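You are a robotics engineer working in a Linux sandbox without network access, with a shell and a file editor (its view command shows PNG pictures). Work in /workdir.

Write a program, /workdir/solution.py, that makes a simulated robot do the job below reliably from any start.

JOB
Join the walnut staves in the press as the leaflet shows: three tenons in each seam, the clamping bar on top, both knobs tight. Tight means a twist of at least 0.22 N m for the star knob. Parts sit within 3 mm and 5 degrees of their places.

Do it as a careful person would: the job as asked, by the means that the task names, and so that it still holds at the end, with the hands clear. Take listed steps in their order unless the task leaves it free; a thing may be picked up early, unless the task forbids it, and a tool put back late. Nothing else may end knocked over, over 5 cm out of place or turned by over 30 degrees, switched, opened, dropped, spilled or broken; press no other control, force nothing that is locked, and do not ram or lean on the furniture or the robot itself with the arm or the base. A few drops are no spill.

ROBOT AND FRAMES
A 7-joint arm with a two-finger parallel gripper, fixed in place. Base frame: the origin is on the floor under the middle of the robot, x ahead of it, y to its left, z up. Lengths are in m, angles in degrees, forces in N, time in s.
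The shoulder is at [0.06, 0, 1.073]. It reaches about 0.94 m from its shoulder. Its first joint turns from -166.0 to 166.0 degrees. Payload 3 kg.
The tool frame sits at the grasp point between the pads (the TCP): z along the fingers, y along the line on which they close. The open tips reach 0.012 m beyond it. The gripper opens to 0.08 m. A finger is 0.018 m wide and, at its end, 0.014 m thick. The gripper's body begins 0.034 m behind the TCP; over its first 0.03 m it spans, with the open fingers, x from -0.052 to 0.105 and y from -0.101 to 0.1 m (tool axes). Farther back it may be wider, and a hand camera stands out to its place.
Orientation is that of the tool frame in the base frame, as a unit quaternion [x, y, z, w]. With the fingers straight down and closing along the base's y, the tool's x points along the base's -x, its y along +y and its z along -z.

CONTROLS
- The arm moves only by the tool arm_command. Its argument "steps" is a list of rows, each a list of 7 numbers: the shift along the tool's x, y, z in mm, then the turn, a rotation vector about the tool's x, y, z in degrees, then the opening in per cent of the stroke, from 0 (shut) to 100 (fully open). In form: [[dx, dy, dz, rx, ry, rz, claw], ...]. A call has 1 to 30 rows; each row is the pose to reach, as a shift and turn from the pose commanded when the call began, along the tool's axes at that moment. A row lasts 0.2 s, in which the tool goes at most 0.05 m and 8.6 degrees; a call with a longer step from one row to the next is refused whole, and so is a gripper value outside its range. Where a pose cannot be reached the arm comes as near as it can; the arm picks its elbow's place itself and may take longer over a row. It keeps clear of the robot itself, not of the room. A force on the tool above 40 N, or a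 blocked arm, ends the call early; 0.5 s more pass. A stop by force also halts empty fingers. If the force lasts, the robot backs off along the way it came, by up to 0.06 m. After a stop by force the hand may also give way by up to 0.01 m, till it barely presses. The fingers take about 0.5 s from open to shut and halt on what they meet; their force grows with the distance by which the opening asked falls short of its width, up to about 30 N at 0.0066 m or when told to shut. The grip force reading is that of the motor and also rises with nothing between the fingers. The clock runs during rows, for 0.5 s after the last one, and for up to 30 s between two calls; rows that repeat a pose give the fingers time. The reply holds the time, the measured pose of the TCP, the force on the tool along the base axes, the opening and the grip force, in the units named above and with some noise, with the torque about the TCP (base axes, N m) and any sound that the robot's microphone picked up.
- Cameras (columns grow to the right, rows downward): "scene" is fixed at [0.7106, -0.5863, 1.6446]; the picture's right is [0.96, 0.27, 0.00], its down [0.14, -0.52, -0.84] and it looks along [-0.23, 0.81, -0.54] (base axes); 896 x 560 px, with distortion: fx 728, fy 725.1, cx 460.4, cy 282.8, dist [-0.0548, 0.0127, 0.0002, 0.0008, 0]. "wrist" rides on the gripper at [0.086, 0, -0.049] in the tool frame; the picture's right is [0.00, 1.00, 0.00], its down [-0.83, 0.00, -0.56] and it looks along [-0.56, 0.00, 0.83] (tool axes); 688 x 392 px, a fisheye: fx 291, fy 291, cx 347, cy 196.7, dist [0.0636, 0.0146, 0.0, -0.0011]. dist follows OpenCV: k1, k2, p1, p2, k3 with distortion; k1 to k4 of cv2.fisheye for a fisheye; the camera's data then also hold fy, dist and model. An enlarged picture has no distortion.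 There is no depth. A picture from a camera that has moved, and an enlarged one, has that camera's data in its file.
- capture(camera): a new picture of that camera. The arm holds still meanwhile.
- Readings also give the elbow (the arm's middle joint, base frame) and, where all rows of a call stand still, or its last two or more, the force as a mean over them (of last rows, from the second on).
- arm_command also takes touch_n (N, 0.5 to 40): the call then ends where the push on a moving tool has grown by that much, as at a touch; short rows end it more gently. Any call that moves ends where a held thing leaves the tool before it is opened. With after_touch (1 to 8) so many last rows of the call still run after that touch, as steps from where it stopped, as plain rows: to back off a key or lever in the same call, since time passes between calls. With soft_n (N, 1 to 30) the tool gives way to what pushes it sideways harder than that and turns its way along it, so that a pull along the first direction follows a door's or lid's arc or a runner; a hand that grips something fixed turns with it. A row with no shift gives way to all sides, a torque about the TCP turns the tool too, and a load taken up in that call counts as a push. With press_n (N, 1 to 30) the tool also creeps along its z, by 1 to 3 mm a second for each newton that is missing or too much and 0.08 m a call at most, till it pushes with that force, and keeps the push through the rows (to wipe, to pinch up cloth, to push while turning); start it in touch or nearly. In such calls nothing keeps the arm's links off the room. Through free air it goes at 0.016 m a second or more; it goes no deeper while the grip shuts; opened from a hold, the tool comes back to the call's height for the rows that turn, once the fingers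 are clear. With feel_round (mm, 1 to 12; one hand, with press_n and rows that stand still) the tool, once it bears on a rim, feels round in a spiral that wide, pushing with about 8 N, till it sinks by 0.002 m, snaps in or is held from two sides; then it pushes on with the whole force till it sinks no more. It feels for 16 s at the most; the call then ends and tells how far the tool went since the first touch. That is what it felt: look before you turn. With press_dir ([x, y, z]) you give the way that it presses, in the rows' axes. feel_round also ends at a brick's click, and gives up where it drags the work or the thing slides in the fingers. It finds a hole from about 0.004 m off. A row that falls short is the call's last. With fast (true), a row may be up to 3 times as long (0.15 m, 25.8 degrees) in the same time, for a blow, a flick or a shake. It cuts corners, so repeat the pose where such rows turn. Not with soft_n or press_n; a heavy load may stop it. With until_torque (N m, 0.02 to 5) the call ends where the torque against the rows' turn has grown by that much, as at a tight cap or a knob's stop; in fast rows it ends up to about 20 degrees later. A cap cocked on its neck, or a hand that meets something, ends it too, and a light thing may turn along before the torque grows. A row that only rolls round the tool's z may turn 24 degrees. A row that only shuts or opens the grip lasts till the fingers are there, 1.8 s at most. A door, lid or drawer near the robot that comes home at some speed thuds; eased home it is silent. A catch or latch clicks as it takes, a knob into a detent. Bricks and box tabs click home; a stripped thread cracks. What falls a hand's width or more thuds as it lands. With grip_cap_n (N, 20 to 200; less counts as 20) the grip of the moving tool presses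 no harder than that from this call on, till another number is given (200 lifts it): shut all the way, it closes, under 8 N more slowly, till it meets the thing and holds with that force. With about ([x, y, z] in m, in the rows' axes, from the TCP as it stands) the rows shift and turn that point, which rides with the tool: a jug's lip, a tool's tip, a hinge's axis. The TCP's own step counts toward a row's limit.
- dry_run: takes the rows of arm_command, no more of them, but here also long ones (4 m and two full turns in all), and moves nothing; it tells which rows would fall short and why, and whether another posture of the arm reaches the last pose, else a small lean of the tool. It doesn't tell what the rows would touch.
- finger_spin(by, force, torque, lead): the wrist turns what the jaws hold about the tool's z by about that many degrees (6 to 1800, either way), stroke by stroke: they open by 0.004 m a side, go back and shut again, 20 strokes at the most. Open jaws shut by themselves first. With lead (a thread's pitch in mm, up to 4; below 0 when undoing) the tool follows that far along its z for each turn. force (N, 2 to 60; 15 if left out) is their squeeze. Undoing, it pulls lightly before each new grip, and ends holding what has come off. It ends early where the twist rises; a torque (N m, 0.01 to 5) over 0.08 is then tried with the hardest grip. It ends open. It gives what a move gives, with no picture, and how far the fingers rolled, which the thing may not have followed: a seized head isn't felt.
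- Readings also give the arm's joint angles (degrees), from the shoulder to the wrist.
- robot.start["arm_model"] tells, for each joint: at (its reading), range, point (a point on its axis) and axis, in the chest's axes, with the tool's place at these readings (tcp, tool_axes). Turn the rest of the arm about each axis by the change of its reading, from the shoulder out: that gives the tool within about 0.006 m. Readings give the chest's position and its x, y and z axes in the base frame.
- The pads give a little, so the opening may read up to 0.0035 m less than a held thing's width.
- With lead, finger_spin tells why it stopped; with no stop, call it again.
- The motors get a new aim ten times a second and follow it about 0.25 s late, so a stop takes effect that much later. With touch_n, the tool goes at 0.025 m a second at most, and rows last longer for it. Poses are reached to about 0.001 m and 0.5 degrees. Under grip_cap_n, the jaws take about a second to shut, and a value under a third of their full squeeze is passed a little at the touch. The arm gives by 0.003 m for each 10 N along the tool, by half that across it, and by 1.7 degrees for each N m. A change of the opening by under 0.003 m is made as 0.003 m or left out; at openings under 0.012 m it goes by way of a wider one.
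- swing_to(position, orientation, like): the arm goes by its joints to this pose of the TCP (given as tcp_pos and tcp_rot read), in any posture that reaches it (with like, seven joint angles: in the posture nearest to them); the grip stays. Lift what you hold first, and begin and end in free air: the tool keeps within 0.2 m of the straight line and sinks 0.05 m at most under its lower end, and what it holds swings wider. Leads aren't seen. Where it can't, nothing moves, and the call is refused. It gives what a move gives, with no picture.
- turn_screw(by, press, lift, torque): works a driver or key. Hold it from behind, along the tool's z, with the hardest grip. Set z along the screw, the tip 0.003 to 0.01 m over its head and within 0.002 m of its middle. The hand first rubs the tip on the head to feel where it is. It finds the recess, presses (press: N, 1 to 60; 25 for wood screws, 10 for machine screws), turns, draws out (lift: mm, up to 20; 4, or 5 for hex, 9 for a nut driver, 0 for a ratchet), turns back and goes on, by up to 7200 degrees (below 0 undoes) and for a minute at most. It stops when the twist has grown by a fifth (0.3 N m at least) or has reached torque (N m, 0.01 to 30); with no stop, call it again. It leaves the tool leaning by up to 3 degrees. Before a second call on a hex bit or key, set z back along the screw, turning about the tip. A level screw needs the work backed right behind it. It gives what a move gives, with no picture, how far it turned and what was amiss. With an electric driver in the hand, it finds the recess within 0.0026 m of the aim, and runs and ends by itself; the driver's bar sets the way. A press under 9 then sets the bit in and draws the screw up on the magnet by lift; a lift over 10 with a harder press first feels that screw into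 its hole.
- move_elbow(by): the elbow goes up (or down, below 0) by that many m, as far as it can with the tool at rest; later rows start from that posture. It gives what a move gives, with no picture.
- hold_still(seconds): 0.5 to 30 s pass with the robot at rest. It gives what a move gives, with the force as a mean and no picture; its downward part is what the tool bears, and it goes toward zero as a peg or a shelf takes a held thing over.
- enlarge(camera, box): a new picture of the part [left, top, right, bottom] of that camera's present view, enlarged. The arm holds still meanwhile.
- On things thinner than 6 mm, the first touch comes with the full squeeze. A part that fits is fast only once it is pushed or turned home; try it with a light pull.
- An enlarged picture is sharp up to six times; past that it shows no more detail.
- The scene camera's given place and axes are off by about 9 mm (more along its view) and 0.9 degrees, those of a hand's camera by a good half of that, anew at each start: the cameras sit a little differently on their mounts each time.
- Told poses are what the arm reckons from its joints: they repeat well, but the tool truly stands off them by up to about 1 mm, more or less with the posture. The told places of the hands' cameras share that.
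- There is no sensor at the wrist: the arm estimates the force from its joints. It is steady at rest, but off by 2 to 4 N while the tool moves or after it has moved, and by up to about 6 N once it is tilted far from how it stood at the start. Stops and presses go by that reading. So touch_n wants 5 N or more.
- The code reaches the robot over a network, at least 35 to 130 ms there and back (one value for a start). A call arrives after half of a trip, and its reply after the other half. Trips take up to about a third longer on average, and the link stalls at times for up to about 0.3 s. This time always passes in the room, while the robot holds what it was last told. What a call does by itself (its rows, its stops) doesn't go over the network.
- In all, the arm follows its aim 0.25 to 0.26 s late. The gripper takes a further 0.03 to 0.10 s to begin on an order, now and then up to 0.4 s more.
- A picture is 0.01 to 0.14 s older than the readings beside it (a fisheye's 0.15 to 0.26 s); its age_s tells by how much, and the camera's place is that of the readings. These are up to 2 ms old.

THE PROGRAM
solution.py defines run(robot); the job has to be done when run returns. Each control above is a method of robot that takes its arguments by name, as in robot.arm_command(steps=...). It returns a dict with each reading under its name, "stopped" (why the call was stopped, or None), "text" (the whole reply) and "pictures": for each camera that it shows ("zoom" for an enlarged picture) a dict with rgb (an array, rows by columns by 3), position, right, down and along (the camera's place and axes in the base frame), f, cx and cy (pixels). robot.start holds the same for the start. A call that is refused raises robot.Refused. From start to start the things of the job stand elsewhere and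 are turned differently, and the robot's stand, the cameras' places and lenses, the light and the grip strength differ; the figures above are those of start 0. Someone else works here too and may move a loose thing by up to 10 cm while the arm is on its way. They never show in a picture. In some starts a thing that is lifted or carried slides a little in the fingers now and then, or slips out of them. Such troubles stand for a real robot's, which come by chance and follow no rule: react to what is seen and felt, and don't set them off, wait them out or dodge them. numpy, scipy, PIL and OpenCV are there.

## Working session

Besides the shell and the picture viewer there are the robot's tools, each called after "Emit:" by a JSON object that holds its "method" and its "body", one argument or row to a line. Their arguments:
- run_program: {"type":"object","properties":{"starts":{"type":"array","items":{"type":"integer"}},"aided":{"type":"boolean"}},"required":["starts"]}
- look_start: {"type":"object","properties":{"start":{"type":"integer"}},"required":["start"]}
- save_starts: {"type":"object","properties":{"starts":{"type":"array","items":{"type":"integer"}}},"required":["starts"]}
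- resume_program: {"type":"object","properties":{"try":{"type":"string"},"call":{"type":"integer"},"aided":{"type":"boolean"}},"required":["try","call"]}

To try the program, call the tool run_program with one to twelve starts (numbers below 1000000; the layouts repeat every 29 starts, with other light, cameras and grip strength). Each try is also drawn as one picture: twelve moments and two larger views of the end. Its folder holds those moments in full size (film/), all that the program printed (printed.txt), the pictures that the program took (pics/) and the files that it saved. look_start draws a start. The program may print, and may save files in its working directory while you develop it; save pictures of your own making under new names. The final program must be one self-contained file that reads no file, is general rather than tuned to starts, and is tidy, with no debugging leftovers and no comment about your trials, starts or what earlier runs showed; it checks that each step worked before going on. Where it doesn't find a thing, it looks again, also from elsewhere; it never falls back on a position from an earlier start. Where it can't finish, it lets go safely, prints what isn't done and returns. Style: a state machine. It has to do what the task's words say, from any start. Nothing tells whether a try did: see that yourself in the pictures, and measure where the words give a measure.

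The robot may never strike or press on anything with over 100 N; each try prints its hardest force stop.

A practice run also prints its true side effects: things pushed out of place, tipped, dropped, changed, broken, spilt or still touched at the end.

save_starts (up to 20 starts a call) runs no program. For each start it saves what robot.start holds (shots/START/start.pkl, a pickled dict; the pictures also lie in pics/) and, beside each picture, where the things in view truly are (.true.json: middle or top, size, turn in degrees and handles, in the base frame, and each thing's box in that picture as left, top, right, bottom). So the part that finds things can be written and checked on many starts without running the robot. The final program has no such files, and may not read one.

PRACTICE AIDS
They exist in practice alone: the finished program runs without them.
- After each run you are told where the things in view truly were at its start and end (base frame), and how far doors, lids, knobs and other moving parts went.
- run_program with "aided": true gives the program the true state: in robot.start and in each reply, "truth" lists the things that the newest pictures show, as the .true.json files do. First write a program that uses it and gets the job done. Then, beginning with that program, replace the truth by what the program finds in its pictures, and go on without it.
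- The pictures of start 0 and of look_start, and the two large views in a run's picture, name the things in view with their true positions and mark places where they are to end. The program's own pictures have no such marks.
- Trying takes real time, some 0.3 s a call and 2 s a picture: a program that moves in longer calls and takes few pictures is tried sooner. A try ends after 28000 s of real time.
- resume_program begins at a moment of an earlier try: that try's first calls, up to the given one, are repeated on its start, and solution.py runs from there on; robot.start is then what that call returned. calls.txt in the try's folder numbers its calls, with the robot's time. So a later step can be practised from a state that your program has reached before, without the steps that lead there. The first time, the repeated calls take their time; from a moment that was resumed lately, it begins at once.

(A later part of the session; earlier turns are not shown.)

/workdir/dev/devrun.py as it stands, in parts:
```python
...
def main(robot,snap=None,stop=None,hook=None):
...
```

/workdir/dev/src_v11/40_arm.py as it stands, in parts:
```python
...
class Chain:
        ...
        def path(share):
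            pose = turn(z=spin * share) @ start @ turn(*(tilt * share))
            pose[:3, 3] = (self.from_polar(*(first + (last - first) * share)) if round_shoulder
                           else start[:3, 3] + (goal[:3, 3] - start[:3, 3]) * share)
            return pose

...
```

View /workdir/runs/050_start218/film.png

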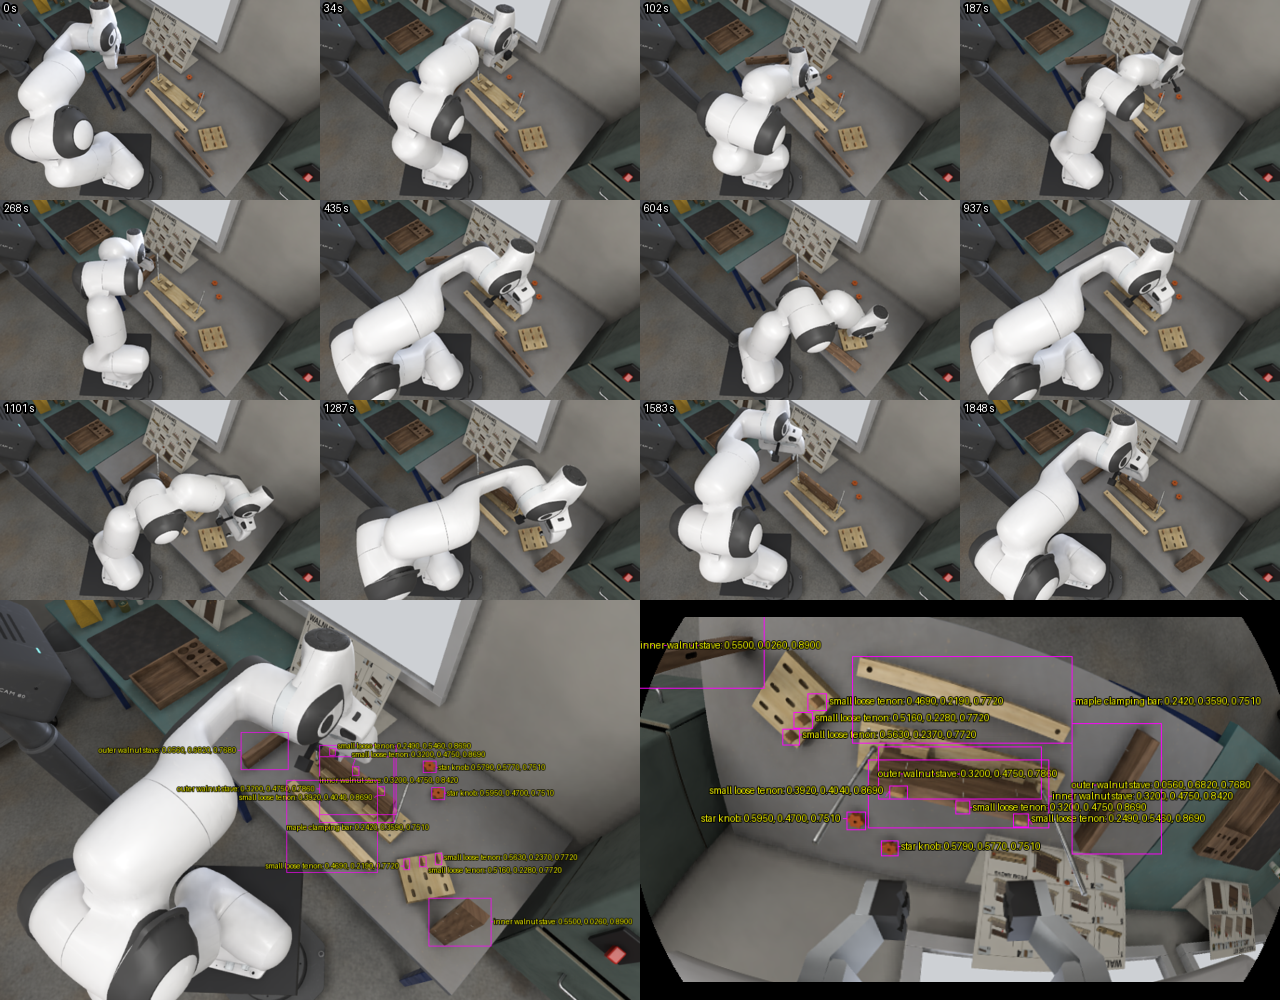

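View /workdir/runs/050_start221/film.png

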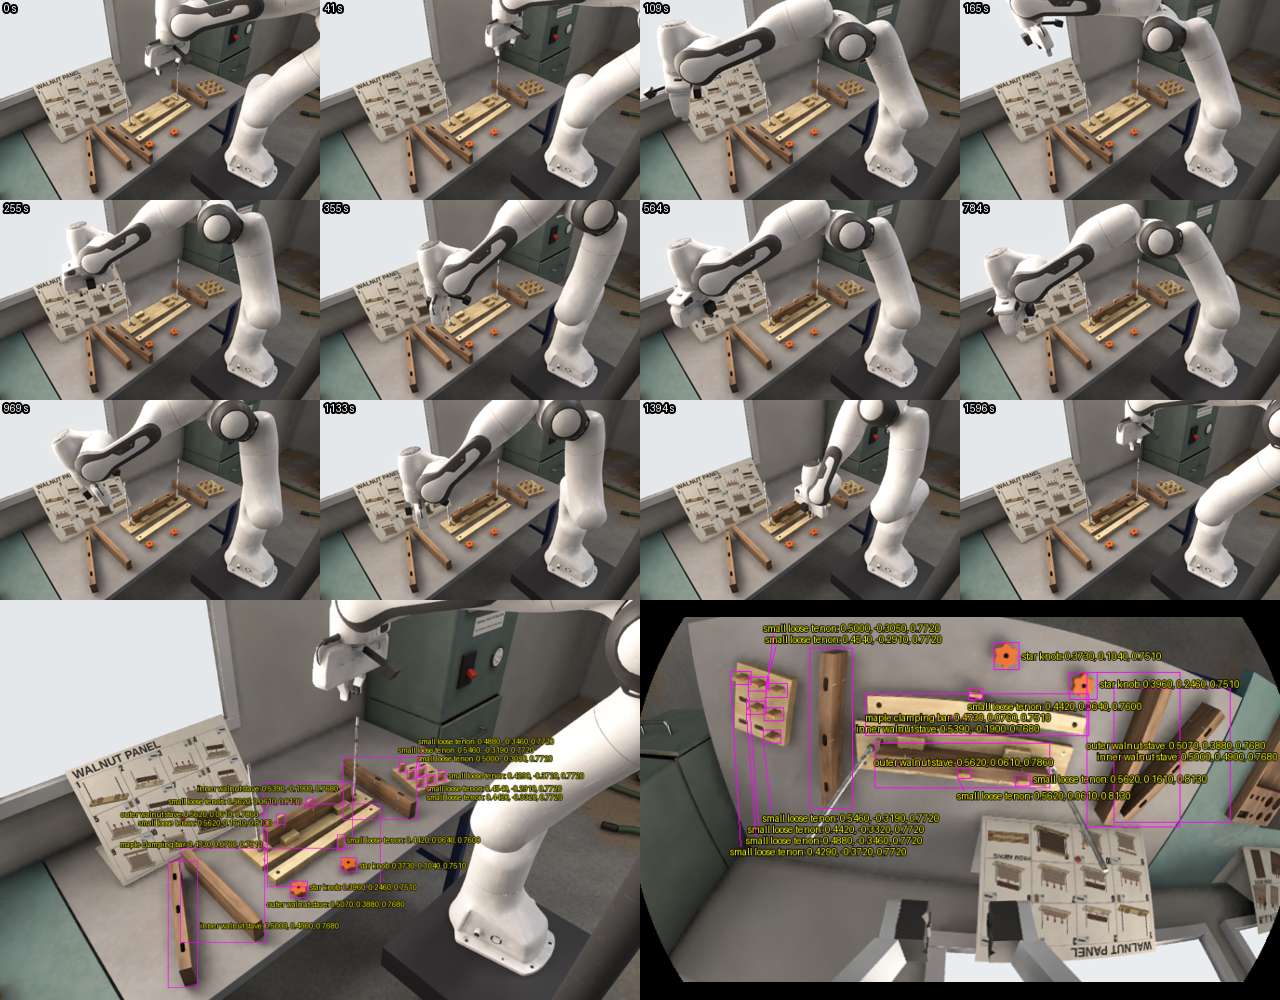

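```bash
cd /workdir; cat src/75_look.py; cat dev/devrun.py dev/stub.py
```

```text
# ---------------------------------------------------------------- looking about

VIEW_SLACK = (0.3 * MM,) * 3 + (0.03,) * 3

# Each pass along the bench: how far behind the press the camera aims, how far aslant it looks, and its slants.
SURVEY_PASSES = ((0.0, 0, (28, 20, 12, 36, 44)), (0.08, 45, (14, 22, 30, 40)), (-0.08, -45, (22, 14, 30, 40)))


def find_press(arm, eyes):
    """Swings the hand round at a safe height till the wrist camera shows the press; gives it and that view."""
    chain, shape = arm.chain, press_shape()
    first = chain.polar(arm.pose[:3, 3])[0]
    for distance, offset in itertools.product((0.64, 0.52), (0, -40, 40, -80, 80, -120, 120)):
        bearing = first + offset
        spot = upright(*chain.from_polar(bearing, distance, TABLE), bearing)
        station = eyes.facing(spot[:3, 3], 0.55, bearing + 180, 28 if distance > 0.6 else 16)
        if abs(bearing) > 150 or chain.solve(station) is None:
            continue
        arm.run_freely(chain.sweep(arm.pose, station, round_shoulder=True), rest=3)
        arm.set_elbow(0.0)
        view = eyes.shoot(box_points(spot, (0.35, 0.3, 0)))
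        eyes.mount.grey = prevailing_grey([view])
        plan = Plan([view], maple, spot, (0.45, 0.6), [TABLE + PRESS_HEIGHT], 3 * MM)
        for pose in plan.rectangles(PRESS_LENGTH, PRESS_WIDTH, 3):
            press = Body(shape, pose)
            search(press, [view], (6 * MM, 6 * MM, 3 * MM, 0.2, 0.2, 1.5))
            refine({press: (press.pose.copy(), (20 * MM, 20 * MM, 5 * MM, 0.08, 0.08, 10.0))}, [view])
            share, count = agreement(press, [view], tolerance=1.5 * MM)
            if share > 0.7 and count > 0.3 * len(shape.point):
                press.pose = upright(*press.pose[:2, 3], TABLE + PRESS_HEIGHT, yaw_of(press.pose))
                if apply(inverse(press.pose), chain.shoulder)[1] > 0:
                    press.pose = press.pose @ turn(z=180)
                return press, view
    raise Trouble("the press was not found")


class Lookout:
    """Takes the wrist camera to where it sees well, and keeps what is known of the bench up to date."""

    def __init__(self, arm, eyes, planner):
        self.arm, self.eyes, self.planner, self.bench = arm, eyes, planner, planner.bench

    def view_from(self, station, points):
        self.arm.travel(self.planner.route(self.arm, station))
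        return self.eyes.shoot(points)

    def stations(self, target, distances, yaws, slants):
        """The tool poses with room about them, from which the wrist camera faces a target."""
        room = Room(self.arm.chain, self.bench.obstacles())
        for distance, yaw, slant in itertools.product(distances, yaws, slants):
            tool = self.eyes.facing(target, distance, yaw, slant)
            if room.admits([tool], Arm.FULL_OPENING, self.bench.held, gap=0.015):
                yield tool

    def outward(self, target, *offsets):
        """The hand's yaws at which the wrist camera looks away from the robot at a target, or aslant of that."""
        return self.arm.chain.polar(target)[0] + 180 + np.array(offsets)

    def calibrate(self, far_view):
        """Finds the camera's true mount, and the press's pose, from pictures of the press."""
        press, eyes, chain, views = self.bench.press, self.eyes, self.arm.chain, [far_view]
        stations = [press.pose @ upright(0, 0, 0.35, yaw) @ FINGERS_DOWN for yaw in (0, 90, 180, 270)]
        for station in sorted((tool for tool in stations if chain.solve(tool) is not None), key=chain.roll):
            self.arm.travel(self.planner.route(self.arm, station))
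            views += [eyes.shoot(box_points(press.pose @ shift(end * 0.11), (0.1, 0.055, 0.01))) for end in (1, -1)]
        views = [view for view in views if lock_on(view, press)]
        refine({press: (press.pose.copy(), (15 * MM, 15 * MM, 0.5 * MM, 0.05, 0.05, 2.0))}, views,
               reaches=(3 * MM, 1.5 * MM, 1 * MM, 0.6 * MM), mount=eyes.mount, slack=VIEW_SLACK)
        if sum(agreement(press, [view])[0] > 0.7 for view in views) < max(5, len(views) - 1):
            eyes.mount.error = np.eye(4)
            raise Trouble("the pictures of the press do not agree")

    def survey(self):
        """Checks all loose things against new pictures and finds the missing ones, from other sides if need be."""
        bench, views = self.bench, []
        for back, aslant, slants in SURVEY_PASSES:
            spots = [bench.press.pose @ shift(along, back, -PRESS_HEIGHT) for along in np.linspace(-0.42, 0.42, 5)]
            for spot in spots[::1 if bench.local(self.arm.pose)[0, 3] < 0 else -1]:
                yaws = self.outward(spot[:3, 3], aslant, aslant / 2, 0)
                for station in itertools.islice(self.stations(spot[:3, 3], (0.55, 0.65), yaws, slants), 1):
                    views.append(self.view_from(station, box_points(spot, (0.22, 0.25, 0.03))))
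            self.eyes.mount.grey = prevailing_grey(views)
            self.find_leaflet(views)
            self.sort_staves(self.take_stock(views), views)
            if bench.rack:
                self.inspect_rack()
            for kind in bench.missing():
                if sum(count for other, count in bench.missing().items() if other.material is kind.material) < 3:
                    self.look_for_fallen(kind, views)
            if not bench.missing():
                return

    def find_leaflet(self, views):
        """The leaflet leans at the back of the bench, where the hand has to keep clear of it."""
        bench, trials = self.bench, []
        if bench.leaflet and agreement(bench.leaflet, views, bench.in_view(bench.leaflet), tolerance=2 * MM)[0] > 0.5:
            return
        shape = leaflet_shape()
        for along in np.arange(-0.42, 0.43, 0.035):
            leaflet = Body(shape, bench.press.pose @ shift(along) @ LEAFLET_LINE)
            near = sorted(views, key=lambda view: -view.sees(apply(leaflet.pose, shape.point)).sum())[:2]
            search(leaflet, near, (12 * MM, 4 * MM, 7 * MM, 0.2, 1.5, 0.9))
            refine({leaflet: (leaflet.pose.copy(), (20 * MM,) * 3 + (1.0, 3.0, 3.0))}, near, reaches=(5 * MM, 3 * MM))
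            trials.append((agreement(leaflet, near, tolerance=2 * MM)[0], leaflet))
        share, leaflet = max(trials, key=lambda trial: trial[0])
        bench.leaflet = leaflet if share > 0.5 else None

    def take_stock(self, views):
        """Checks and completes the parts that stand on the bench. Gives the new staves, of kinds yet unknown."""
        bench = self.bench
        for part in (*bench.loose, bench.rack):
            if not part or part.kind is TENON or part.sightings:
                continue
            others = bench.in_view(part)
            in_sight = agreement(part, views, others)[1] > 0.2 * len(part.shape.point)
            if in_sight and fit_standing(part, views, others, doubt=2 * MM, tolerance=1 * MM) < GOOD_FIT:
                bench.forget(part)
        missing, area = bench.missing(), (bench.press.pose @ shift(0, 0.06), (0.62, 0.33))
        staves = find_parts(LAST_STAVE, sum(missing[kind] for kind in STAVES), views, *area, bench.in_view())
        bench.loose += staves
        if not bench.rack:
            bench.rack = next(iter(find_parts(RACK, 1, views, *area, bench.in_view())), None)
        for kind in (BAR, KNOB):
            bench.loose += find_parts(kind, missing[kind], views, *area, bench.in_view())
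        return staves

    def sort_staves(self, staves, views):
        """Tells the kinds of newly found staves, which count as plain ones till then."""
        for stave in staves:
            if mortise_darkness(stave, views, self.bench.in_view(stave)) > 0.25:
                stave.become(FIRST_STAVE)
                fit_standing(stave, views, self.bench.in_view(stave), doubt=2 * MM)
                self.identify(stave)
        self.bench.sort_outer_staves(views)

    def identify(self, stave):
        """Chalk ticks mark the edges that have mortises: an inner stave has them along its lower edge too."""
        middle, ratios = stave.middle()[:3, 3], []
        blocks = [(thing.pose, thing.shape.solids) for thing in self.bench.things()]
        ticks = tick_points(stave, True)[:, 0, 20]
        yaws = [yaw_of(stave.pose) + side + aslant for aslant in (0, 30, -30, 55, -55) for side in (90, -90)]
        stations = list(self.stations(middle, (0.3, 0.4), yaws, (36, 24, 48)))
        stations.sort(key=lambda tool: behind_blocks((tool @ self.eyes.mount.pose)[:3, 3], ticks, blocks).sum())
        for _ in range(4):
            if not stations:
                break
            view = self.view_from(stations[0], stave.outline(0.005))
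            stations = [tool for tool in stations if np.linalg.norm(tool[:3, 3] - stations[0][:3, 3]) > 0.1]
            if fit_standing(stave, [view], self.bench.in_view(stave), doubt=3 * MM) < GOOD_FIT:
                break
            ratios += tick_ratios(stave, view, self.bench.in_view(stave))
            if len(ratios) >= 2 and not 0.25 < np.median(ratios) < 0.55:
                stave.become(INNER_STAVE if np.median(ratios) > 0.4 else FIRST_STAVE)
                return
        self.bench.forget(stave)

    def inspect_rack(self):
        """Finds which way round the rack stands and which of its slots hold a tenon."""
        bench, trials = self.bench, []
        middle = bench.rack.pose[:3, 3]
        stations = self.stations(middle, (0.26, 0.36, 0.46), self.outward(middle, 0, 40, -40), (18, 28, 8, 40))
        views = [self.view_from(station, bench.rack.outline(0.02)) for station in itertools.islice(stations, 1)]
        pose = bench.rack.pose
        bench.forget(bench.rack)
        for yaw in (0, 90):
            rack = Part(RACK, pose @ turn(z=yaw))
            tenons = [Part(TENON, rack.pose @ slot) for slot in RACK_SLOTS]
            trials.append((fit_standing(rack, views, bench.in_view() + tenons), rack))
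        quality, rack = max(trials, key=lambda trial: trial[0])
        if quality > GOOD_FIT:
            tenons = [Part(TENON, rack.pose @ slot) for slot in RACK_SLOTS]
            bench.rack = rack
            bench.loose += tenons
            for tenon in tenons:
                others = bench.in_view(tenon)
                if (colour_share(tenon, views, others) < 0.6
                        or fit_standing(tenon, views, others, doubt=0.7 * MM, tolerance=0.4 * MM) < GOOD_FIT):
                    bench.forget(tenon)

    def look_for_fallen(self, kind, views):
        """Takes a close look at the largest patches of a part's colour that nothing known explains."""
        bench, spots = self.bench, []
        for view in views:
            for outline in patches(view, kind.material, bench.lookalikes(kind))[:4]:
                spot = view.surface_at(outline.mean(axis=0), bench.things()) + SPOT_HEIGHT * UP
                area = cv2.contourArea(outline) / view.scale(spot) ** 2
                if bench.on_top(spot) and area > 0.4 * kind.length * kind.width:
                    spots.append((area, spot))
        spots = [spot for _, spot in sorted(spots, key=lambda pair: -pair[0])]
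        for _ in range(3):
            if not spots or self.look_at(kind, spots[0]):
                return
            spots = [spot for spot in spots if np.linalg.norm(spot - spots[0]) > kind.shape.radius + 0.015]

    def look_at(self, kind, spot):
        """Looks for a part that lies in any way near a spot; tells whether it has been found."""
        bench, views = self.bench, self.close_views(kind, spot)
        part = len(views) == 2 and find_fallen(kind, spot, views, bench.lookalikes(kind), bench.in_view())
        if not part or bench.is_inside_press(part.middle()[:3, 3]):
            return False
        if kind in STAVES and any(stands_on_bench(kind, pose) for pose in (part.pose, part.pose @ kind.turned_over)):
            part = Part(LAST_STAVE, upright(*part.middle()[:2, 3], TABLE + STAVE_HEIGHT, yaw_of(part.pose)))
            bench.loose.append(part)
            self.sort_staves([part], views)
            return True
        if kind is BAR and stands_on_bench(kind, part.pose):
            part.sightings = ()
        (bench.built if bench.has_dropped_home(part) else bench.loose).append(part)
        return True

    def close_views(self, kind, spot):
        """Two views of all within a part's reach of a spot, as unhidden as may be and from well apart."""
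        reach = kind.shape.radius + 0.015
        blocks = [(thing.pose, thing.shape.solids) for thing in self.bench.things()]
        about = box_points(shift(*spot), (reach / 3, reach / 3, 0.004))
        yaws = self.outward(spot, 0, 40, -40, 80, -80, 120, -120, 180)
        stations = list(self.stations(spot, reach + np.array([0.16, 0.28]), yaws, (30, 15)))
        eyes = [(tool @ self.eyes.mount.pose)[:3, 3] for tool in stations]
        cost = [behind_blocks(eye, about, blocks).mean() + np.linalg.norm(eye - spot) for eye in eyes]

        def pair_cost(pair):
            apart = np.linalg.norm(unit(eyes[pair[0]] - spot) - unit(eyes[pair[1]] - spot))
            return cost[pair[0]] + cost[pair[1]] - min(apart, 0.65)

        pair = min(itertools.combinations(range(len(stations)), 2), key=pair_cost, default=())
        height = min(spot[2] - TABLE, kind.length / 2)
        half = np.array([math.sqrt(reach ** 2 - height ** 2)] * 2 + [height + 0.035])
        return [self.view_from(stations[k], box_points(shift(*spot), half)) for k in pair]

    def end_views(self, part, yaw):
        """Close views of both ends of a long part, if possible with the hand at the given yaw."""
        ends = [part.pose @ shift(side * (part.kind.length / 2 - 0.012)) for side in (1, -1)]
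        views = []
        for end in sorted(ends, key=lambda end: np.linalg.norm((end - self.arm.pose)[:3, 3])):
            stations = self.stations(end[:3, 3], (0.22, 0.3, 0.4), yaw + np.array([0, 90, -90, 180]), (22, 34, 10))
            for station in itertools.islice(stations, 1):
                views.append(self.view_from(station, box_points(end, (0.04, 0.035, 0.02))))
        return views

    def measure_ends(self, part):
        """Finds where a built part that has no marks on its top lies along its length."""
        trial, views = Part(part.kind, part.pose), self.end_views(part, heading_of(self.arm.pose))
        if views and fit_standing(trial, views, self.bench.in_view(part), doubt=1.5 * MM) > SURE_FIT:
            part.pose = part.pose @ shift((inverse(part.pose) @ trial.pose)[0, 3])

    def confirm(self, part, views):
        """Measures a loose part from close above it, with any other views. Tells whether it is still as it was."""
        bench, before = self.bench, part.pose.copy()
        views, others = [*views, self.eyes.shoot(part.outline(0.012))], bench.in_view(part)
        if part.sightings:
            fit_freely(part, [*part.sightings, *views], others)
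            confirmed = agreement(part, views, others, tolerance=1.2 * MM)[0] > GOOD_FIT
        else:
            confirmed = fit_standing(part, views, others, doubt=3 * MM) > (EXACT_FIT if part.kind is KNOB else SURE_FIT)
        if not confirmed:
            part.pose = before
            return False
        if bench.in_rack(part):
            for other in [bench.rack, *(other for other in bench.loose if other is not part and bench.in_rack(other))]:
                other.pose = shift(*(part.pose[:2, 3] - before[:2, 3])) @ other.pose
        return True

    def measure_stance(self, part):
        """Measures a part that has just been set down; tells whether it has kept its stance."""
        part.sightings = self.close_views(part.kind, part.middle()[:3, 3])
        return (part.sightings and self.confirm(part, [])
                and (part.kind.is_long or quality_of(part, part.sightings, self.bench.in_view(part)) > SURE_FIT))

    def measure_load(self, *more_points):
        """Measures how the held part lies between the fingers; gives the view, which also holds the other points."""
        part = self.bench.held
        outline = part.outline(0.004)
        outline[:, 0] = np.clip(outline[:, 0], -0.04, 0.075)
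        view = self.eyes.shoot(np.vstack([apply(self.arm.pose, outline), *more_points]))
        fit_in_hand(part, view)
        return view

    def measure_built(self, part, seat):
        """Measures a part that has been set in the press, from another side if need be; tells whether it is seated.

        One that is seen to stand higher keeps that pose, with the view as its sighting.
        """
        others, prior = self.bench.in_view(part), (3 * MM, 3 * MM, 1.5 * MM, 0.5, 0.5, 1.0)
        stations = self.stations(seat[:3, 3], (0.25, 0.35), self.outward(seat[:3, 3], 0, 45, -45), (22, 34, 44))
        points = Part(part.kind, raised(seat, 0.005)).outline(0.008)
        for station in itertools.chain([None], itertools.islice(stations, 2)):
            view = self.eyes.shoot(points) if station is None else self.view_from(station, points)
            trials = []
            for height in np.linspace(0, SEAT_DEPTH[part.kind], 1 if station is None else 5):
                part.pose = raised(seat, height)
                search(part, [view], (1 * MM,) * 3 + (0.3,) * 3, others)
                refine({part: (part.pose.copy(), prior)}, [view], others)
                trials.append((quality_of(part, [view], others), part.pose))
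            quality, part.pose = max(trials, key=lambda trial: trial[0])
            if quality > GOOD_FIT and colour_share(part, [view], others) > 0.2:
                if np.all(np.abs(twist_of(inverse(seat) @ part.pose)) < (6 * MM, 3 * MM, 4.5 * MM, 4, 4, 4)):
                    part.sightings = ()
                    return True
                part.sightings, seen = [view], part.pose
            part.pose = seat
        if part.sightings:
            part.pose = seen
        return not part.sightings and colour_share(part, [view], others) > 0.7

    def measure_knob(self, knob, place):
        """Measures the height and the turn of a knob on its rod; tells whether it is there."""
        others, trials = self.bench.in_view(knob), []
        view, rod = self.eyes.shoot(knob.outline(0.008)), (self.bench.press.pose @ place)[:2, 3]
        for yaw in (0, 20, 40):
            trial = Part(KNOB, upright(*rod, knob.pose[2, 3], yaw_of(knob.pose) + yaw))
            search(trial, [view], (0.7 * MM, 0.7 * MM, 1.5 * MM, 0, 0, 6.0), others)
            refine({trial: (trial.pose.copy(), (1 * MM, 1 * MM, 3 * MM, 0.1, 0.1, 20.0))}, [view], others)
            trials.append((quality_of(trial, [view], others), trial.pose))
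        quality, pose = max(trials, key=lambda trial: trial[0])
        if quality > GOOD_FIT:
            knob.pose = pose
        return quality > GOOD_FIT
"""dev harness: logging, snapshots, resume"""
import sys,os,io,pickle,time,traceback,functools
import numpy as np, cv2
import rec, sol, dbg
from sol import *
from dbg import mm, overlay
KINDS={k.name:k for k in vars(sol).values() if isinstance(k,Kind)}
LOG=open('log.txt','w')
class G: robot=None; job=None; base=0; t=0; reply={}; depth=0; quiet=0
def ncalls(): return G.base+len(G.robot.calls)
def log(*a): print(f'[{ncalls()} {G.t:.0f}s]',*a,file=LOG,flush=True)
class Pk(pickle.Pickler):
    def persistent_id(s,o):
        if o is G.robot: return 'robot'
        if isinstance(o,Kind): return 'K'+o.name
        if isinstance(o,Shape):
            for k in KINDS.values():
                if k.shape is o: return 'S'+k.name
class Un(pickle.Unpickler):
    def persistent_load(s,i): return G.robot if i=='robot' else KINDS[i[1:]] if i[0]=='K' else KINDS[i[1:]].shape
def loc(p):
    b=G.job.bench or getattr(G,'bench',None)
    return np.round(mm(twist_of(b.local(p) if b else p)),1)
def pos(part):
    if part.held: return 'held',np.round(mm(twist_of(G.job.errand.grip.hold@part.pose)),2)
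    return loc(part.pose)
def describe(e):
    g=e.grip; t=g.on(e.part.pose); l=twist_of(g.lean)[3]
    return f'{e.way} {e.part.kind.name} {type(g).__name__[:4]} at {loc(e.part.pose)} lean{lean_of(e.part.pose):.0f} o{g.hold[0,3]*1000:.0f} slant{slant_of(t):.0f} l{l:.0f} sw{e.swivel:.0f} m{e.margins} cost{g.cost:.1f} -> {e.goal is not None and loc(e.goal)}'
def after(owner,name,fn):
    if not hasattr(owner,name): return
    f=getattr(owner,name)
    @functools.wraps(f)
    def w(*a,**k):
        r=f(*a,**k)
        try: fn(r,*a,**k)
        except Exception: log('LOGERR',name,traceback.format_exc())
        return r
    setattr(owner,name,w)
def save(name,view,bodies,others=()):
    os.makedirs('ov',exist_ok=True); cv2.imwrite(f'ov/{ncalls()}_{name}.jpg',overlay(view,bodies,others))
def install():
    def noted(r,arm,reply):
        G.t=reply['time_s']; G.reply=reply
        if G.robot.calls and G.job and (reply['stopped'] or reply.get('heard')): log('      stop:',(reply['stopped'] or '')[:150],'heard:',reply.get('heard'),'F',reply['force'],'w',reply['width'],'at',loc(arm.pose)[:3])
    after(Arm,'note',noted)
    def shot(v,*a,**k): G.view=v
    after(Eyes,'shoot',shot)
    def bench(r,b,*a): G.bench=b
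    after(Bench,'__init__',bench)
    after(Arm,'touch',lambda r,arm,*g,**k: log('    touch',np.round(mm(twist_of(inverse(g[-1])@arm.pose)),1),'F',G.reply['force'],'w',arm.width))
    after(Arm,'press',lambda r,arm,*g,**k: log('    press',k,np.round(mm(twist_of(inverse(G.job.seat_pose)@arm.pose@G.job.bench.held.pose)),1) if G.job.bench.held and G.job.seat_pose is not None else '','F',G.reply['force'],'w',arm.width))
    after(Lookout,'calibrate',lambda r,s,v: log('    mounts',np.round(mm(twist_of(s.eyes.mount.error)),1),mm(twist_of(s.bench.press.pose))))
    after(Lookout,'find_leaflet',lambda r,s,v: log('    leaflet',s.bench.leaflet and loc(s.bench.leaflet.pose)))
    after(Lookout,'take_stock',lambda r,s,v: [log('    stock',p.kind.name,loc(p.pose),round(quality_of(p,v,s.bench.in_view(p),MM),2)) for p in [*s.bench.loose,s.bench.rack] if p and not s.bench.in_rack(p)])
    after(sol,'tick_ratios',lambda r,st,v,o: (log('    ticks',np.round(r,2)),save('id',v,[st],o)))
    after(Lookout,'inspect_rack',lambda r,s: log('    rack',s.bench.rack and loc(s.bench.rack.pose),[round(quality_of(p,[G.view],s.bench.in_view(p),0.4*MM),2) for p in s.bench.loose if p.kind is TENON]))
    def conf(r,s,p,*a): o=s.bench.in_view(p); log('    confirm',r,loc(p.pose),round(quality_of(p,[G.view],o),2)); save('confirm',G.view,[p],o)
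    after(Lookout,'confirm',conf)
    def load(r,p,v): log('    load',r,pos(p)[1],np.round(agreement(p,[v]),2),'w',v.opening); save('load',v,[p])
    after(sol,'fit_in_hand',load); after(sol,'fit_swung',load)
    def ends(r,s): p=s.bench.held; log('    ends',pos(p)[1],np.round(agreement(p,[G.view],s.bench.things(),'end',0.7*MM),2)); save('ends',G.view,[p],s.bench.things())
    after(Lookout,'measure_ends',lambda r,s,p: (log('    ends',loc(p.pose)),save('ends',G.view,[p],s.bench.in_view(p))))
    after(Arm,'twist_after',lambda r,arm,a: log('    twist',a,round(r,2),'w',arm.width))
    def built(r,s,p,*a): log('    built',loc(p.pose),r,round(quality_of(p,[G.view],s.bench.in_view(p)),2)); save('built',G.view,[p],s.bench.in_view(p))
    after(Lookout,'measure_built',built); after(Lookout,'measure_knob',built)
    def fallen(r,kind,spot,views,known,others):
        log('    fallen',kind.name,loc(shift(*spot))[:3],r and (loc(r.pose),round(lean_of(r.pose)),round(quality_of(r,views,others),2)))
        for i,v in enumerate(views): save(f'fallen{i}',v,[r] if r else [],others)
    after(sol,'find_fallen',fallen)
    after(Planner,'delivery',lambda r,s,e,a: log('    deliver',e.way,loc(e.goal),'lean',round(lean_of(e.goal)),'slant',round(slant_of(r.goal)),'sw',r.swivel,'joints'*bool(r.postures),'miny',min([loc(p)[1] for p in r.poses]+[0])))
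    after(Planner,'next_errand',lambda r,s: log('    errand',r and describe(r)))
    try:
        import devmore; devmore.install(sys.modules[__name__])
    except ImportError: pass
    for name,f in list(vars(Job).items()):
        if callable(f) and f.__code__.co_argcount==1 and name not in('report','check_grip'):
            def make(name,f):
                @functools.wraps(f)
                def w(s):
                    if G.depth: return f(s)
                    os.makedirs('snap',exist_ok=True)
                    with open(f'snap/{ncalls()}_{name}.pkl','wb') as o: Pk(o).dump((s,name,ncalls()))
                    t=time.process_time(); log(name); G.depth=1
                    try: return f(s)
                    except (Trouble,G.robot.Refused) as e: log('TROUBLE',name,e); raise
                    except Exception: log('TROUBLE',traceback.format_exc()); raise
                    finally:
                        G.depth=0
                        if time.process_time()-t>6: log(f'    cpu {time.process_time()-t:.0f}s')
                        if G.stop and G.stop(s,name): raise SystemExit
                return w
            setattr(Job,name,make(name,f))
def load_snap(path):
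    return Un(open(path,'rb')).load()
def main(robot,snap=None,stop=None,hook=None):
    G.robot=r=rec.Recorder(robot); G.stop=stop; install()
    try:
        if snap:
            job,name,G.base=load_snap(snap); G.job=job; job.arm.note(robot.start) if 'tcp_pos' in robot.start else None
            name=(hook and hook(job)) or name
            job.run(getattr(job,name))
        else:
            G.job=job=Job(r); job.run(job.calibrate)
    except SystemExit: print('stopped on purpose')
    except Exception: traceback.print_exc(file=sys.stdout); log(traceback.format_exc())
    finally: r.save(); print('sim time',G.t)
import sys; sys.path.insert(0,'/workdir/dev')
def run(robot):
    import devrun; devrun.main(robot,stop=lambda job,name: job.troubles>=20)
```

```bash
cd /workdir && cat > solution.py <<'EOF'
import sys; sys.path.insert(0,'/workdir/dev')
def run(robot):
    import devrun; devrun.main(robot,stop=lambda job,name: job.troubles>=5)
EOF
cat dev/drops.json; ls runs/050_start221; grep -n "" runs/050_start221/calls.txt | sed -n '150,260p' | cut -c1-170
```

```text
{}
calls.txt
film
film.png
pics
printed.txt
solution.py
150:150 288.5 s enlarge
151:151 290.5 s arm_command
152:152 291.6 s swing_to
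153:153 293.0 s arm_command
154:154 293.1 s enlarge
155:155 295.1 s arm_command
156:156 296.3 s swing_to
157:157 297.7 s arm_command
158:158 297.8 s enlarge
159:159 300.0 s arm_command
160:160 301.4 s arm_command
161:161 301.4 s enlarge
162:162 316.6 s arm_command
163:163 321.4 s arm_command
164:164 322.6 s arm_command
165:165 323.6 s swing_to
166:166 324.8 s swing_to
167:167 326.2 s arm_command
168:168 326.3 s enlarge
169:169 328.2 s arm_command
170:170 329.5 s arm_command
171:171 329.6 s enlarge
172:172 334.9 s arm_command
173:173 336.4 s arm_command
174:174 337.8 s arm_command
175:175 337.8 s enlarge
176:176 343.7 s arm_command
177:177 345.1 s swing_to
178:178 346.4 s swing_to
179:179 347.7 s swing_to
180:180 349.0 s arm_command
181:181 349.1 s enlarge
182:182 354.6 s arm_command
183:183 356.0 s arm_command
184:184 356.1 s enlarge
185:185 360.5 s arm_command
186:186 362.0 s swing_to
187:187 363.4 s swing_to
188:188 364.8 s arm_command
189:189 364.8 s enlarge
190:190 371.4 s arm_command
191:191 372.8 s arm_command
192:192 372.9 s enlarge
193:193 377.3 s arm_command
194:194 378.7 s arm_command
195:195 378.8 s enlarge
196:196 386.5 s arm_command
197:197 388.1 s arm_command
198:198 388.1 s enlarge
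199:199 392.8 s arm_command
200:200 394.2 s swing_to
201:201 395.6 s arm_command
202:202 395.6 s enlarge
203:203 405.3 s arm_command
204:204 406.9 s arm_command
205:205 406.9 s enlarge
206:206 412.4 s arm_command
207:207 413.8 s arm_command
208:208 415.5 s arm_command
209:209 415.6 s enlarge
210:210 423.4 s arm_command
211:211 425.2 s arm_command
212:212 425.3 s enlarge
213:213 427.9 s arm_command
214:214 430.9 s arm_command
215:215 432.5 s arm_command
216:216 434.7 s arm_command
217:217 434.7 s enlarge
218:218 441.4 s arm_command
219:219 444.0 s arm_command
220:220 445.2 s swing_to
221:221 446.9 s arm_command
222:222 447.0 s enlarge
223:223 451.0 s arm_command
224:224 452.4 s arm_command
225:225 454.2 s arm_command
226:226 454.3 s enlarge
227:227 462.2 s arm_command
228:228 465.0 s arm_command
229:229 466.2 s swing_to
230:230 467.4 s swing_to
231:231 468.7 s arm_command
232:232 468.8 s enlarge
233:233 471.4 s arm_command
234:234 473.5 s arm_command
235:235 476.4 s arm_command
236:236 478.4 s arm_command
237:237 480.4 s arm_command
238:238 480.4 s enlarge
239:239 487.0 s arm_command
240:240 489.4 s arm_command
241:241 490.8 s swing_to
242:242 492.6 s arm_command
243:243 492.7 s enlarge
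244:244 496.7 s arm_command
245:245 498.1 s arm_command
246:246 499.9 s arm_command
247:247 499.9 s enlarge
248:248 507.4 s arm_command
249:249 509.0 s swing_to
250:250 510.4 s arm_command
251:251 510.4 s enlarge
252:252 513.0 s arm_command
253:253 516.2 s arm_command
254:254 518.0 s arm_command
255:255 520.0 s arm_command
256:256 520.0 s enlarge
257:257 523.9 s arm_command
258:258 525.3 s arm_command
259:259 525.3 s enlarge
260:260 527.0 s arm_command
```

Emit:
{"method": "run_program", "body": {
  "starts": [218,221]
}}

```text
start 218: the program ran to its end; ended at 1411 s after 566 calls; force stops 0; side effects: none; picture: runs/051_start218/film.png
truly, at the start (base frame, m): outer walnut stave middle [0.084, 0.599, 0.768], turned 58.0 degrees; small loose tenon middle [0.469, 0.219, 0.772], turned -79.0 degrees; small loose tenon middle [0.516, 0.228, 0.772], turned -79.0 degrees; small loose tenon middle [0.563, 0.237, 0.772], turned -79.0 degrees; inner walnut stave middle [-0.044, 0.769, 0.768], turned 7.0 degrees; small loose tenon middle [0.477, 0.178, 0.772], turned -79.0 degrees; small loose tenon middle [0.524, 0.187, 0.772], turned -79.0 degrees; small loose tenon middle [0.571, 0.196, 0.772], turned -79.0 degrees; inner walnut stave middle [0.404, 0.096, 0.768], turned -51.0 degrees; small loose tenon middle [0.484, 0.137, 0.772], turned -79.0 degrees; small loose tenon middle [0.532, 0.146, 0.772], turned -79.0 degrees; small loose tenon middle [0.579, 0.155, 0.772], turned -79.0 degrees; outer walnut stave middle [0.056, 0.682, 0.768], turned 46.0 degrees; maple clamping bar middle [0.246, 0.372, 0.751], turned 131.0 degrees; star knob middle [0.409, 0.625, 0.751], turned -125.0 degrees; star knob middle [0.48, 0.476, 0.751],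 turned 120.0 degrees
truly, at the end (base frame, m): outer walnut stave middle [0.32, 0.475, 0.786], turned -45.0 degrees; inner walnut stave middle [0.32, 0.476, 0.898], turned -45.0 degrees; inner walnut stave middle [0.32, 0.476, 0.842], turned -45.0 degrees; outer walnut stave middle [0.32, 0.476, 0.954], turned -45.0 degrees; maple clamping bar middle [0.32, 0.476, 0.993], turned 135.0 degrees; star knob middle [0.443, 0.352, 1.015], turned -115.0 degrees; star knob middle [0.197, 0.598, 1.015], turned -135.0 degrees
The panel is joined and both knobs are tight.
real 1163s, of that in calls 1054s, 566 calls
sim time 1411.1

start 221: the program ran to its end; ended at 1717 s after 919 calls; force stops 0; side effects: none; picture: runs/051_start221/film.png
truly, at the start (base frame, m): outer walnut stave middle [0.469, 0.316, 0.768], turned -174.0 degrees; small loose tenon middle [0.454, -0.291, 0.772], turned -107.0 degrees; small loose tenon middle [0.5, -0.305, 0.772], turned -107.0 degrees; small loose tenon middle [0.546, -0.319, 0.772], turned -107.0 degrees; inner walnut stave middle [0.5, 0.49, 0.768], turned 156.0 degrees; small loose tenon middle [0.442, -0.332, 0.772], turned -107.0 degrees; small loose tenon middle [0.488, -0.345, 0.772], turned -107.0 degrees; small loose tenon middle [0.533, -0.359, 0.772], turned -107.0 degrees; inner walnut stave middle [0.539, -0.19, 0.768], turned -6.0 degrees; small loose tenon middle [0.429, -0.372, 0.772], turned -107.0 degrees; small loose tenon middle [0.475, -0.386, 0.772], turned -107.0 degrees; small loose tenon middle [0.521, -0.4, 0.772], turned -107.0 degrees; outer walnut stave middle [0.507, 0.388, 0.768], turned 0.0 degrees; maple clamping bar middle [0.464, 0.075, 0.751], turned -88.0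 degrees; star knob middle [0.396, 0.246, 0.751], turned -51.0 degrees; star knob middle [0.373, 0.104, 0.751], turned -113.0 degrees
truly, at the end (base frame, m): outer walnut stave middle [0.562, 0.06, 0.786], turned 90.0 degrees; small loose tenon middle [0.454, -0.291, 0.772], turned -107.0 degrees; inner walnut stave middle [0.563, 0.06, 0.898], turned 90.0 degrees; small loose tenon middle [0.442, -0.332, 0.772], turned -107.0 degrees; inner walnut stave middle [0.562, 0.061, 0.842], turned -90.0 degrees; small loose tenon middle [0.429, -0.372, 0.772], turned -107.0 degrees; outer walnut stave middle [0.507, 0.388, 0.768], turned 0.0 degrees; maple clamping bar middle [0.464, 0.075, 0.751], turned -88.0 degrees; star knob middle [0.396, 0.246, 0.751], turned -51.0 degrees; star knob middle [0.373, 0.104, 0.751], turned -113.0 degrees; tenon holder middle [0.488, -0.345, 0.752], turned -107.0 degrees
Trouble in state choose: no tenon is to be found
stopped on purpose
real 1267s, of that in calls 1081s, 919 calls
sim time 1717.0
```

```bash
cd /workdir; cp dev/solution_050.py solution.py; grep -nE "TROUBLE|survey|rack|stock|built|fallen|mounts" runs/051_start221/log.txt | cut -c1-190 | tail -90
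```

```text
187:[412 817s]     built [-99.7  -0.2 131.6  -1.    0.4  -0. ] True 0.94
205:[435 861s]     built [  0.   -1.  133.3  -0.4   0.3 179.9] True 0.98
223:[456 901s]     built [ 99.9   0.2 131.2   0.   -0.4 179.9] True 0.99
224:[456 901s] survey
226:[473 921s]     stock inner stave [-430.3  -62.3   36.4    0.3    0.1   66.5] 0.98
227:[473 921s]     stock inner stave [-430.3  -62.4   36.4    0.3    0.1   66.5] 0.98
228:[473 921s]     stock inner stave [-430.3  -62.3   36.4    0.3    0.2   66.5] 0.98
229:[473 921s]     stock last outer stave [-328.3  -55.5   37.2    0.3    0.1   90. ] 0.97
230:[473 921s]     stock rack [405.1 -73.5   7.4  -0.5  -0.2 163.2] 0.97
231:[478 932s]     rack [405.3 -73.6   7.5  -0.5  -0.2 163.1] []
232:[486 948s]     fallen bar [-328.5  -70.2   39. ] None
234:[503 971s]     stock inner stave [-430.5  -62.7   36.9    0.4    0.1   66.5] 0.95
235:[503 971s]     stock inner stave [-430.5  -62.7   36.8    0.4    0.1   66.5] 0.95
236:[503 971s]     stock inner stave [-430.5  -62.7   36.9    0.4    0.1   66.5] 0.95
237:[503 971s]     stock last outer stave [-328.6  -55.6   37.5    0.4    0.    90. ] 0.99
238:[503 971s]     stock rack [404.8 -73.    7.4  -0.6  -0.2 163.1] 0.79
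239:[506 980s]     rack [405.4 -73.4   7.4  -0.5  -0.2 163.1] []
240:[512 993s]     fallen bar [-327.9  -71.    41.9] None
241:[518 1005s]     fallen knob [ -52.6 -192.2  -13.5] None
243:[537 1034s]     stock inner stave [-430.   -62.8   37.3    0.4   -0.    66.3] 0.9
244:[537 1034s]     stock inner stave [-430.   -62.8   37.3    0.4    0.    66.3] 0.9
245:[537 1034s]     stock inner stave [-430.   -62.8   37.3    0.5    0.    66.4] 0.9
246:[537 1034s]     stock last outer stave [-327.7  -56.    38.4    0.2    0.    90.1] 0.92
247:[537 1034s]     stock rack [404.9 -73.5   7.7  -0.6  -0.2 163.2] 0.85
248:[540 1042s]     rack [405.5 -73.6   7.4  -0.6  -0.2 163.1] []
249:[546 1055s]     fallen bar [-327.9  -71.    41.9] None
250:[553 1068s]     fallen knob [ -52.6 -192.2  -13.5] None
268:[569 1106s]     built [  0.    0.4 167.3  -0.2   0.   -0.3] True 1.0
271:[569 1106s] TROUBLE choose no tenon is to be found
274:[571 1110s] survey
276:[588 1131s]     stock last outer stave [-328.   -55.8   37.5    0.3    0.1   90. ] 0.97
277:[588 1131s]     stock bar [-14.5 -98.3   4.    0.    0.1   2.1] 0.84
278:[588 1131s]     stock rack [405.  -73.6   7.6  -0.6  -0.2 163.1] 0.99
279:[591 1138s]     rack [405.2 -73.5   7.7  -0.6  -0.2 163. ] []
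281:[606 1156s]     stock last outer stave [-328.5  -55.9   37.4    0.4    0.1   89.9] 0.94
282:[606 1156s]     stock bar [-14.9 -98.1   4.1   0.    0.1   2. ] 0.76
283:[606 1156s]     stock rack [404.5 -72.9   7.   -0.7  -0.2 163.2] 0.82
284:[609 1167s]     rack [405.3 -73.5   7.2  -0.6  -0.2 163.1] []
285:[616 1181s]     fallen knob [ -47.5 -195.2  -14.5] None
287:[636 1212s]     stock last outer stave [-327.6  -56.1   38.3    0.3    0.1   90.1] 0.87
288:[636 1212s]     stock bar [-14.7 -98.2   3.9   0.    0.    2. ] 0.81
289:[636 1212s]     stock rack [405.1 -73.5   7.4  -0.8  -0.3 163.2] 0.79
290:[639 1219s]     rack [405.4 -73.6   7.2  -0.7  -0.2 163.1] []
291:[646 1234s]     fallen knob [ -47.5 -195.2  -14.5] None
298:[657 1261s]     fallen bar [-14.7 -98.2  -7.1] None
299:[657 1261s] survey
301:[675 1286s]     stock last outer stave [-328.3  -55.3   37.     0.3    0.1   90. ] 0.96
302:[675 1286s]     stock bar [-14.4 -98.2   4.5   0.    0.    2.1] 0.84
303:[675 1286s]     stock rack [405.2 -73.4   7.4  -0.7  -0.3 163.1] 0.96
304:[680 1297s]     rack [405.3 -73.4   7.3  -0.7  -0.2 163.1] [np.float64(0.97), np.float64(0.93), np.float64(0.94)]
306:[697 1318s]     stock last outer stave [-328.8  -55.7   36.9    0.4    0.1   89.9] 0.95
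307:[697 1318s]     stock bar [-14.8 -97.8   4.2   0.   -0.1   2.1] 0.77
308:[697 1318s]     stock rack [404.7 -73.1   7.6  -0.7  -0.3 163.1] 0.82
309:[702 1331s]     rack [405.3 -73.6   7.4  -0.7  -0.2 163.1] []
311:[719 1352s]     stock last outer stave [-327.7  -56.    38.2    0.3    0.1   90.1] 0.9
312:[719 1352s]     stock bar [-14.7 -98.1   3.7  -0.   -0.1   2. ] 0.82
313:[719 1352s]     stock rack [404.8 -73.5   7.8  -0.8  -0.3 163.2] 0.85
314:[724 1364s]     rack [405.2 -73.5   7.3  -0.7  -0.2 163.1] [np.float64(0.95), np.float64(0.93), np.float64(0.99)]
321:[738 1397s]     fallen bar [-14.7 -98.1  -7.3] None
322:[738 1397s] survey
324:[756 1422s]     stock last outer stave [-328.1  -55.6   37.4    0.3    0.1   90. ] 0.97
325:[756 1422s]     stock bar [-14.3 -98.3   4.6   0.    0.1   2.1] 0.84
326:[756 1422s]     stock rack [405.3 -73.5   7.4  -0.8  -0.2 163.1] 0.94
327:[761 1433s]     rack [405.4 -73.5   7.1  -0.7  -0.2 163.1] []
329:[778 1454s]     stock last outer stave [-328.4  -55.8   37.8    0.3    0.1   90. ] 0.96
330:[778 1454s]     stock bar [-14.7 -97.9   3.9   0.    0.    2. ] 0.76
331:[778 1454s]     stock rack [404.6 -72.7   6.7  -0.8  -0.2 163.2] 0.74
332:[783 1467s]     rack [405.4 -73.6   7.2  -0.8  -0.2 163.1] []
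334:[800 1487s]     stock last outer stave [-327.8  -55.9   38.2    0.2    0.1   90.1] 0.96
335:[800 1487s]     stock bar [-14.5 -98.    3.6   0.   -0.1   2. ] 0.81
336:[800 1487s]     stock rack [405.2 -73.3   7.4  -0.8  -0.3 163.2] 0.81
337:[805 1499s]     rack [405.3 -73.3   7.2  -0.8  -0.2 163.1] []
344:[819 1532s]     fallen bar [-14.5 -98.   -7.4] None
345:[819 1532s] survey
347:[837 1557s]     stock last outer stave [-328.1  -55.6   37.3    0.2    0.2   90. ] 0.97
348:[837 1557s]     stock rack [405.1 -73.3   7.4  -0.8  -0.3 163.1] 0.96
349:[842 1568s]     rack [405.3 -73.6   7.3  -0.8  -0.2 163.1] []
350:[850 1583s]     fallen bar [-329.3  -67.9   39.7] None
351:[859 1600s]     fallen bar [ 61.2 -93.2 -13.9] None
353:[874 1622s]     stock last outer stave [-328.6  -55.7   37.1    0.4    0.1   89.9] 0.98
354:[874 1622s]     stock bar [ -15.1  -97.7    3.7   -0.    -0.  -177.9] 0.74
355:[874 1622s]     stock rack [404.5 -72.7   7.   -0.9  -0.3 163.1] 0.85
356:[877 1634s]     rack [405.3 -73.5   7.2  -0.8  -0.3 163.1] []
357:[883 1646s]     fallen knob [-187.8 -169.   -14.3] None
359:[901 1671s]     stock last outer stave [-327.7  -55.9   38.1    0.2    0.1   90.1] 0.92
360:[901 1671s]     stock bar [ -14.7  -98.     3.5    0.2   -0.  -178. ] 0.75
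361:[901 1671s]     stock rack [405.  -73.4   7.5  -0.9  -0.3 163.2] 0.82
362:[904 1678s]     rack [405.5 -73.7   7.3  -0.8  -0.3 163.1] []
363:[910 1691s]     fallen knob [-187.8 -169.   -14.3] None
370:[919 1717s]     fallen bar [-14.6 -98.   -7.5] None
```

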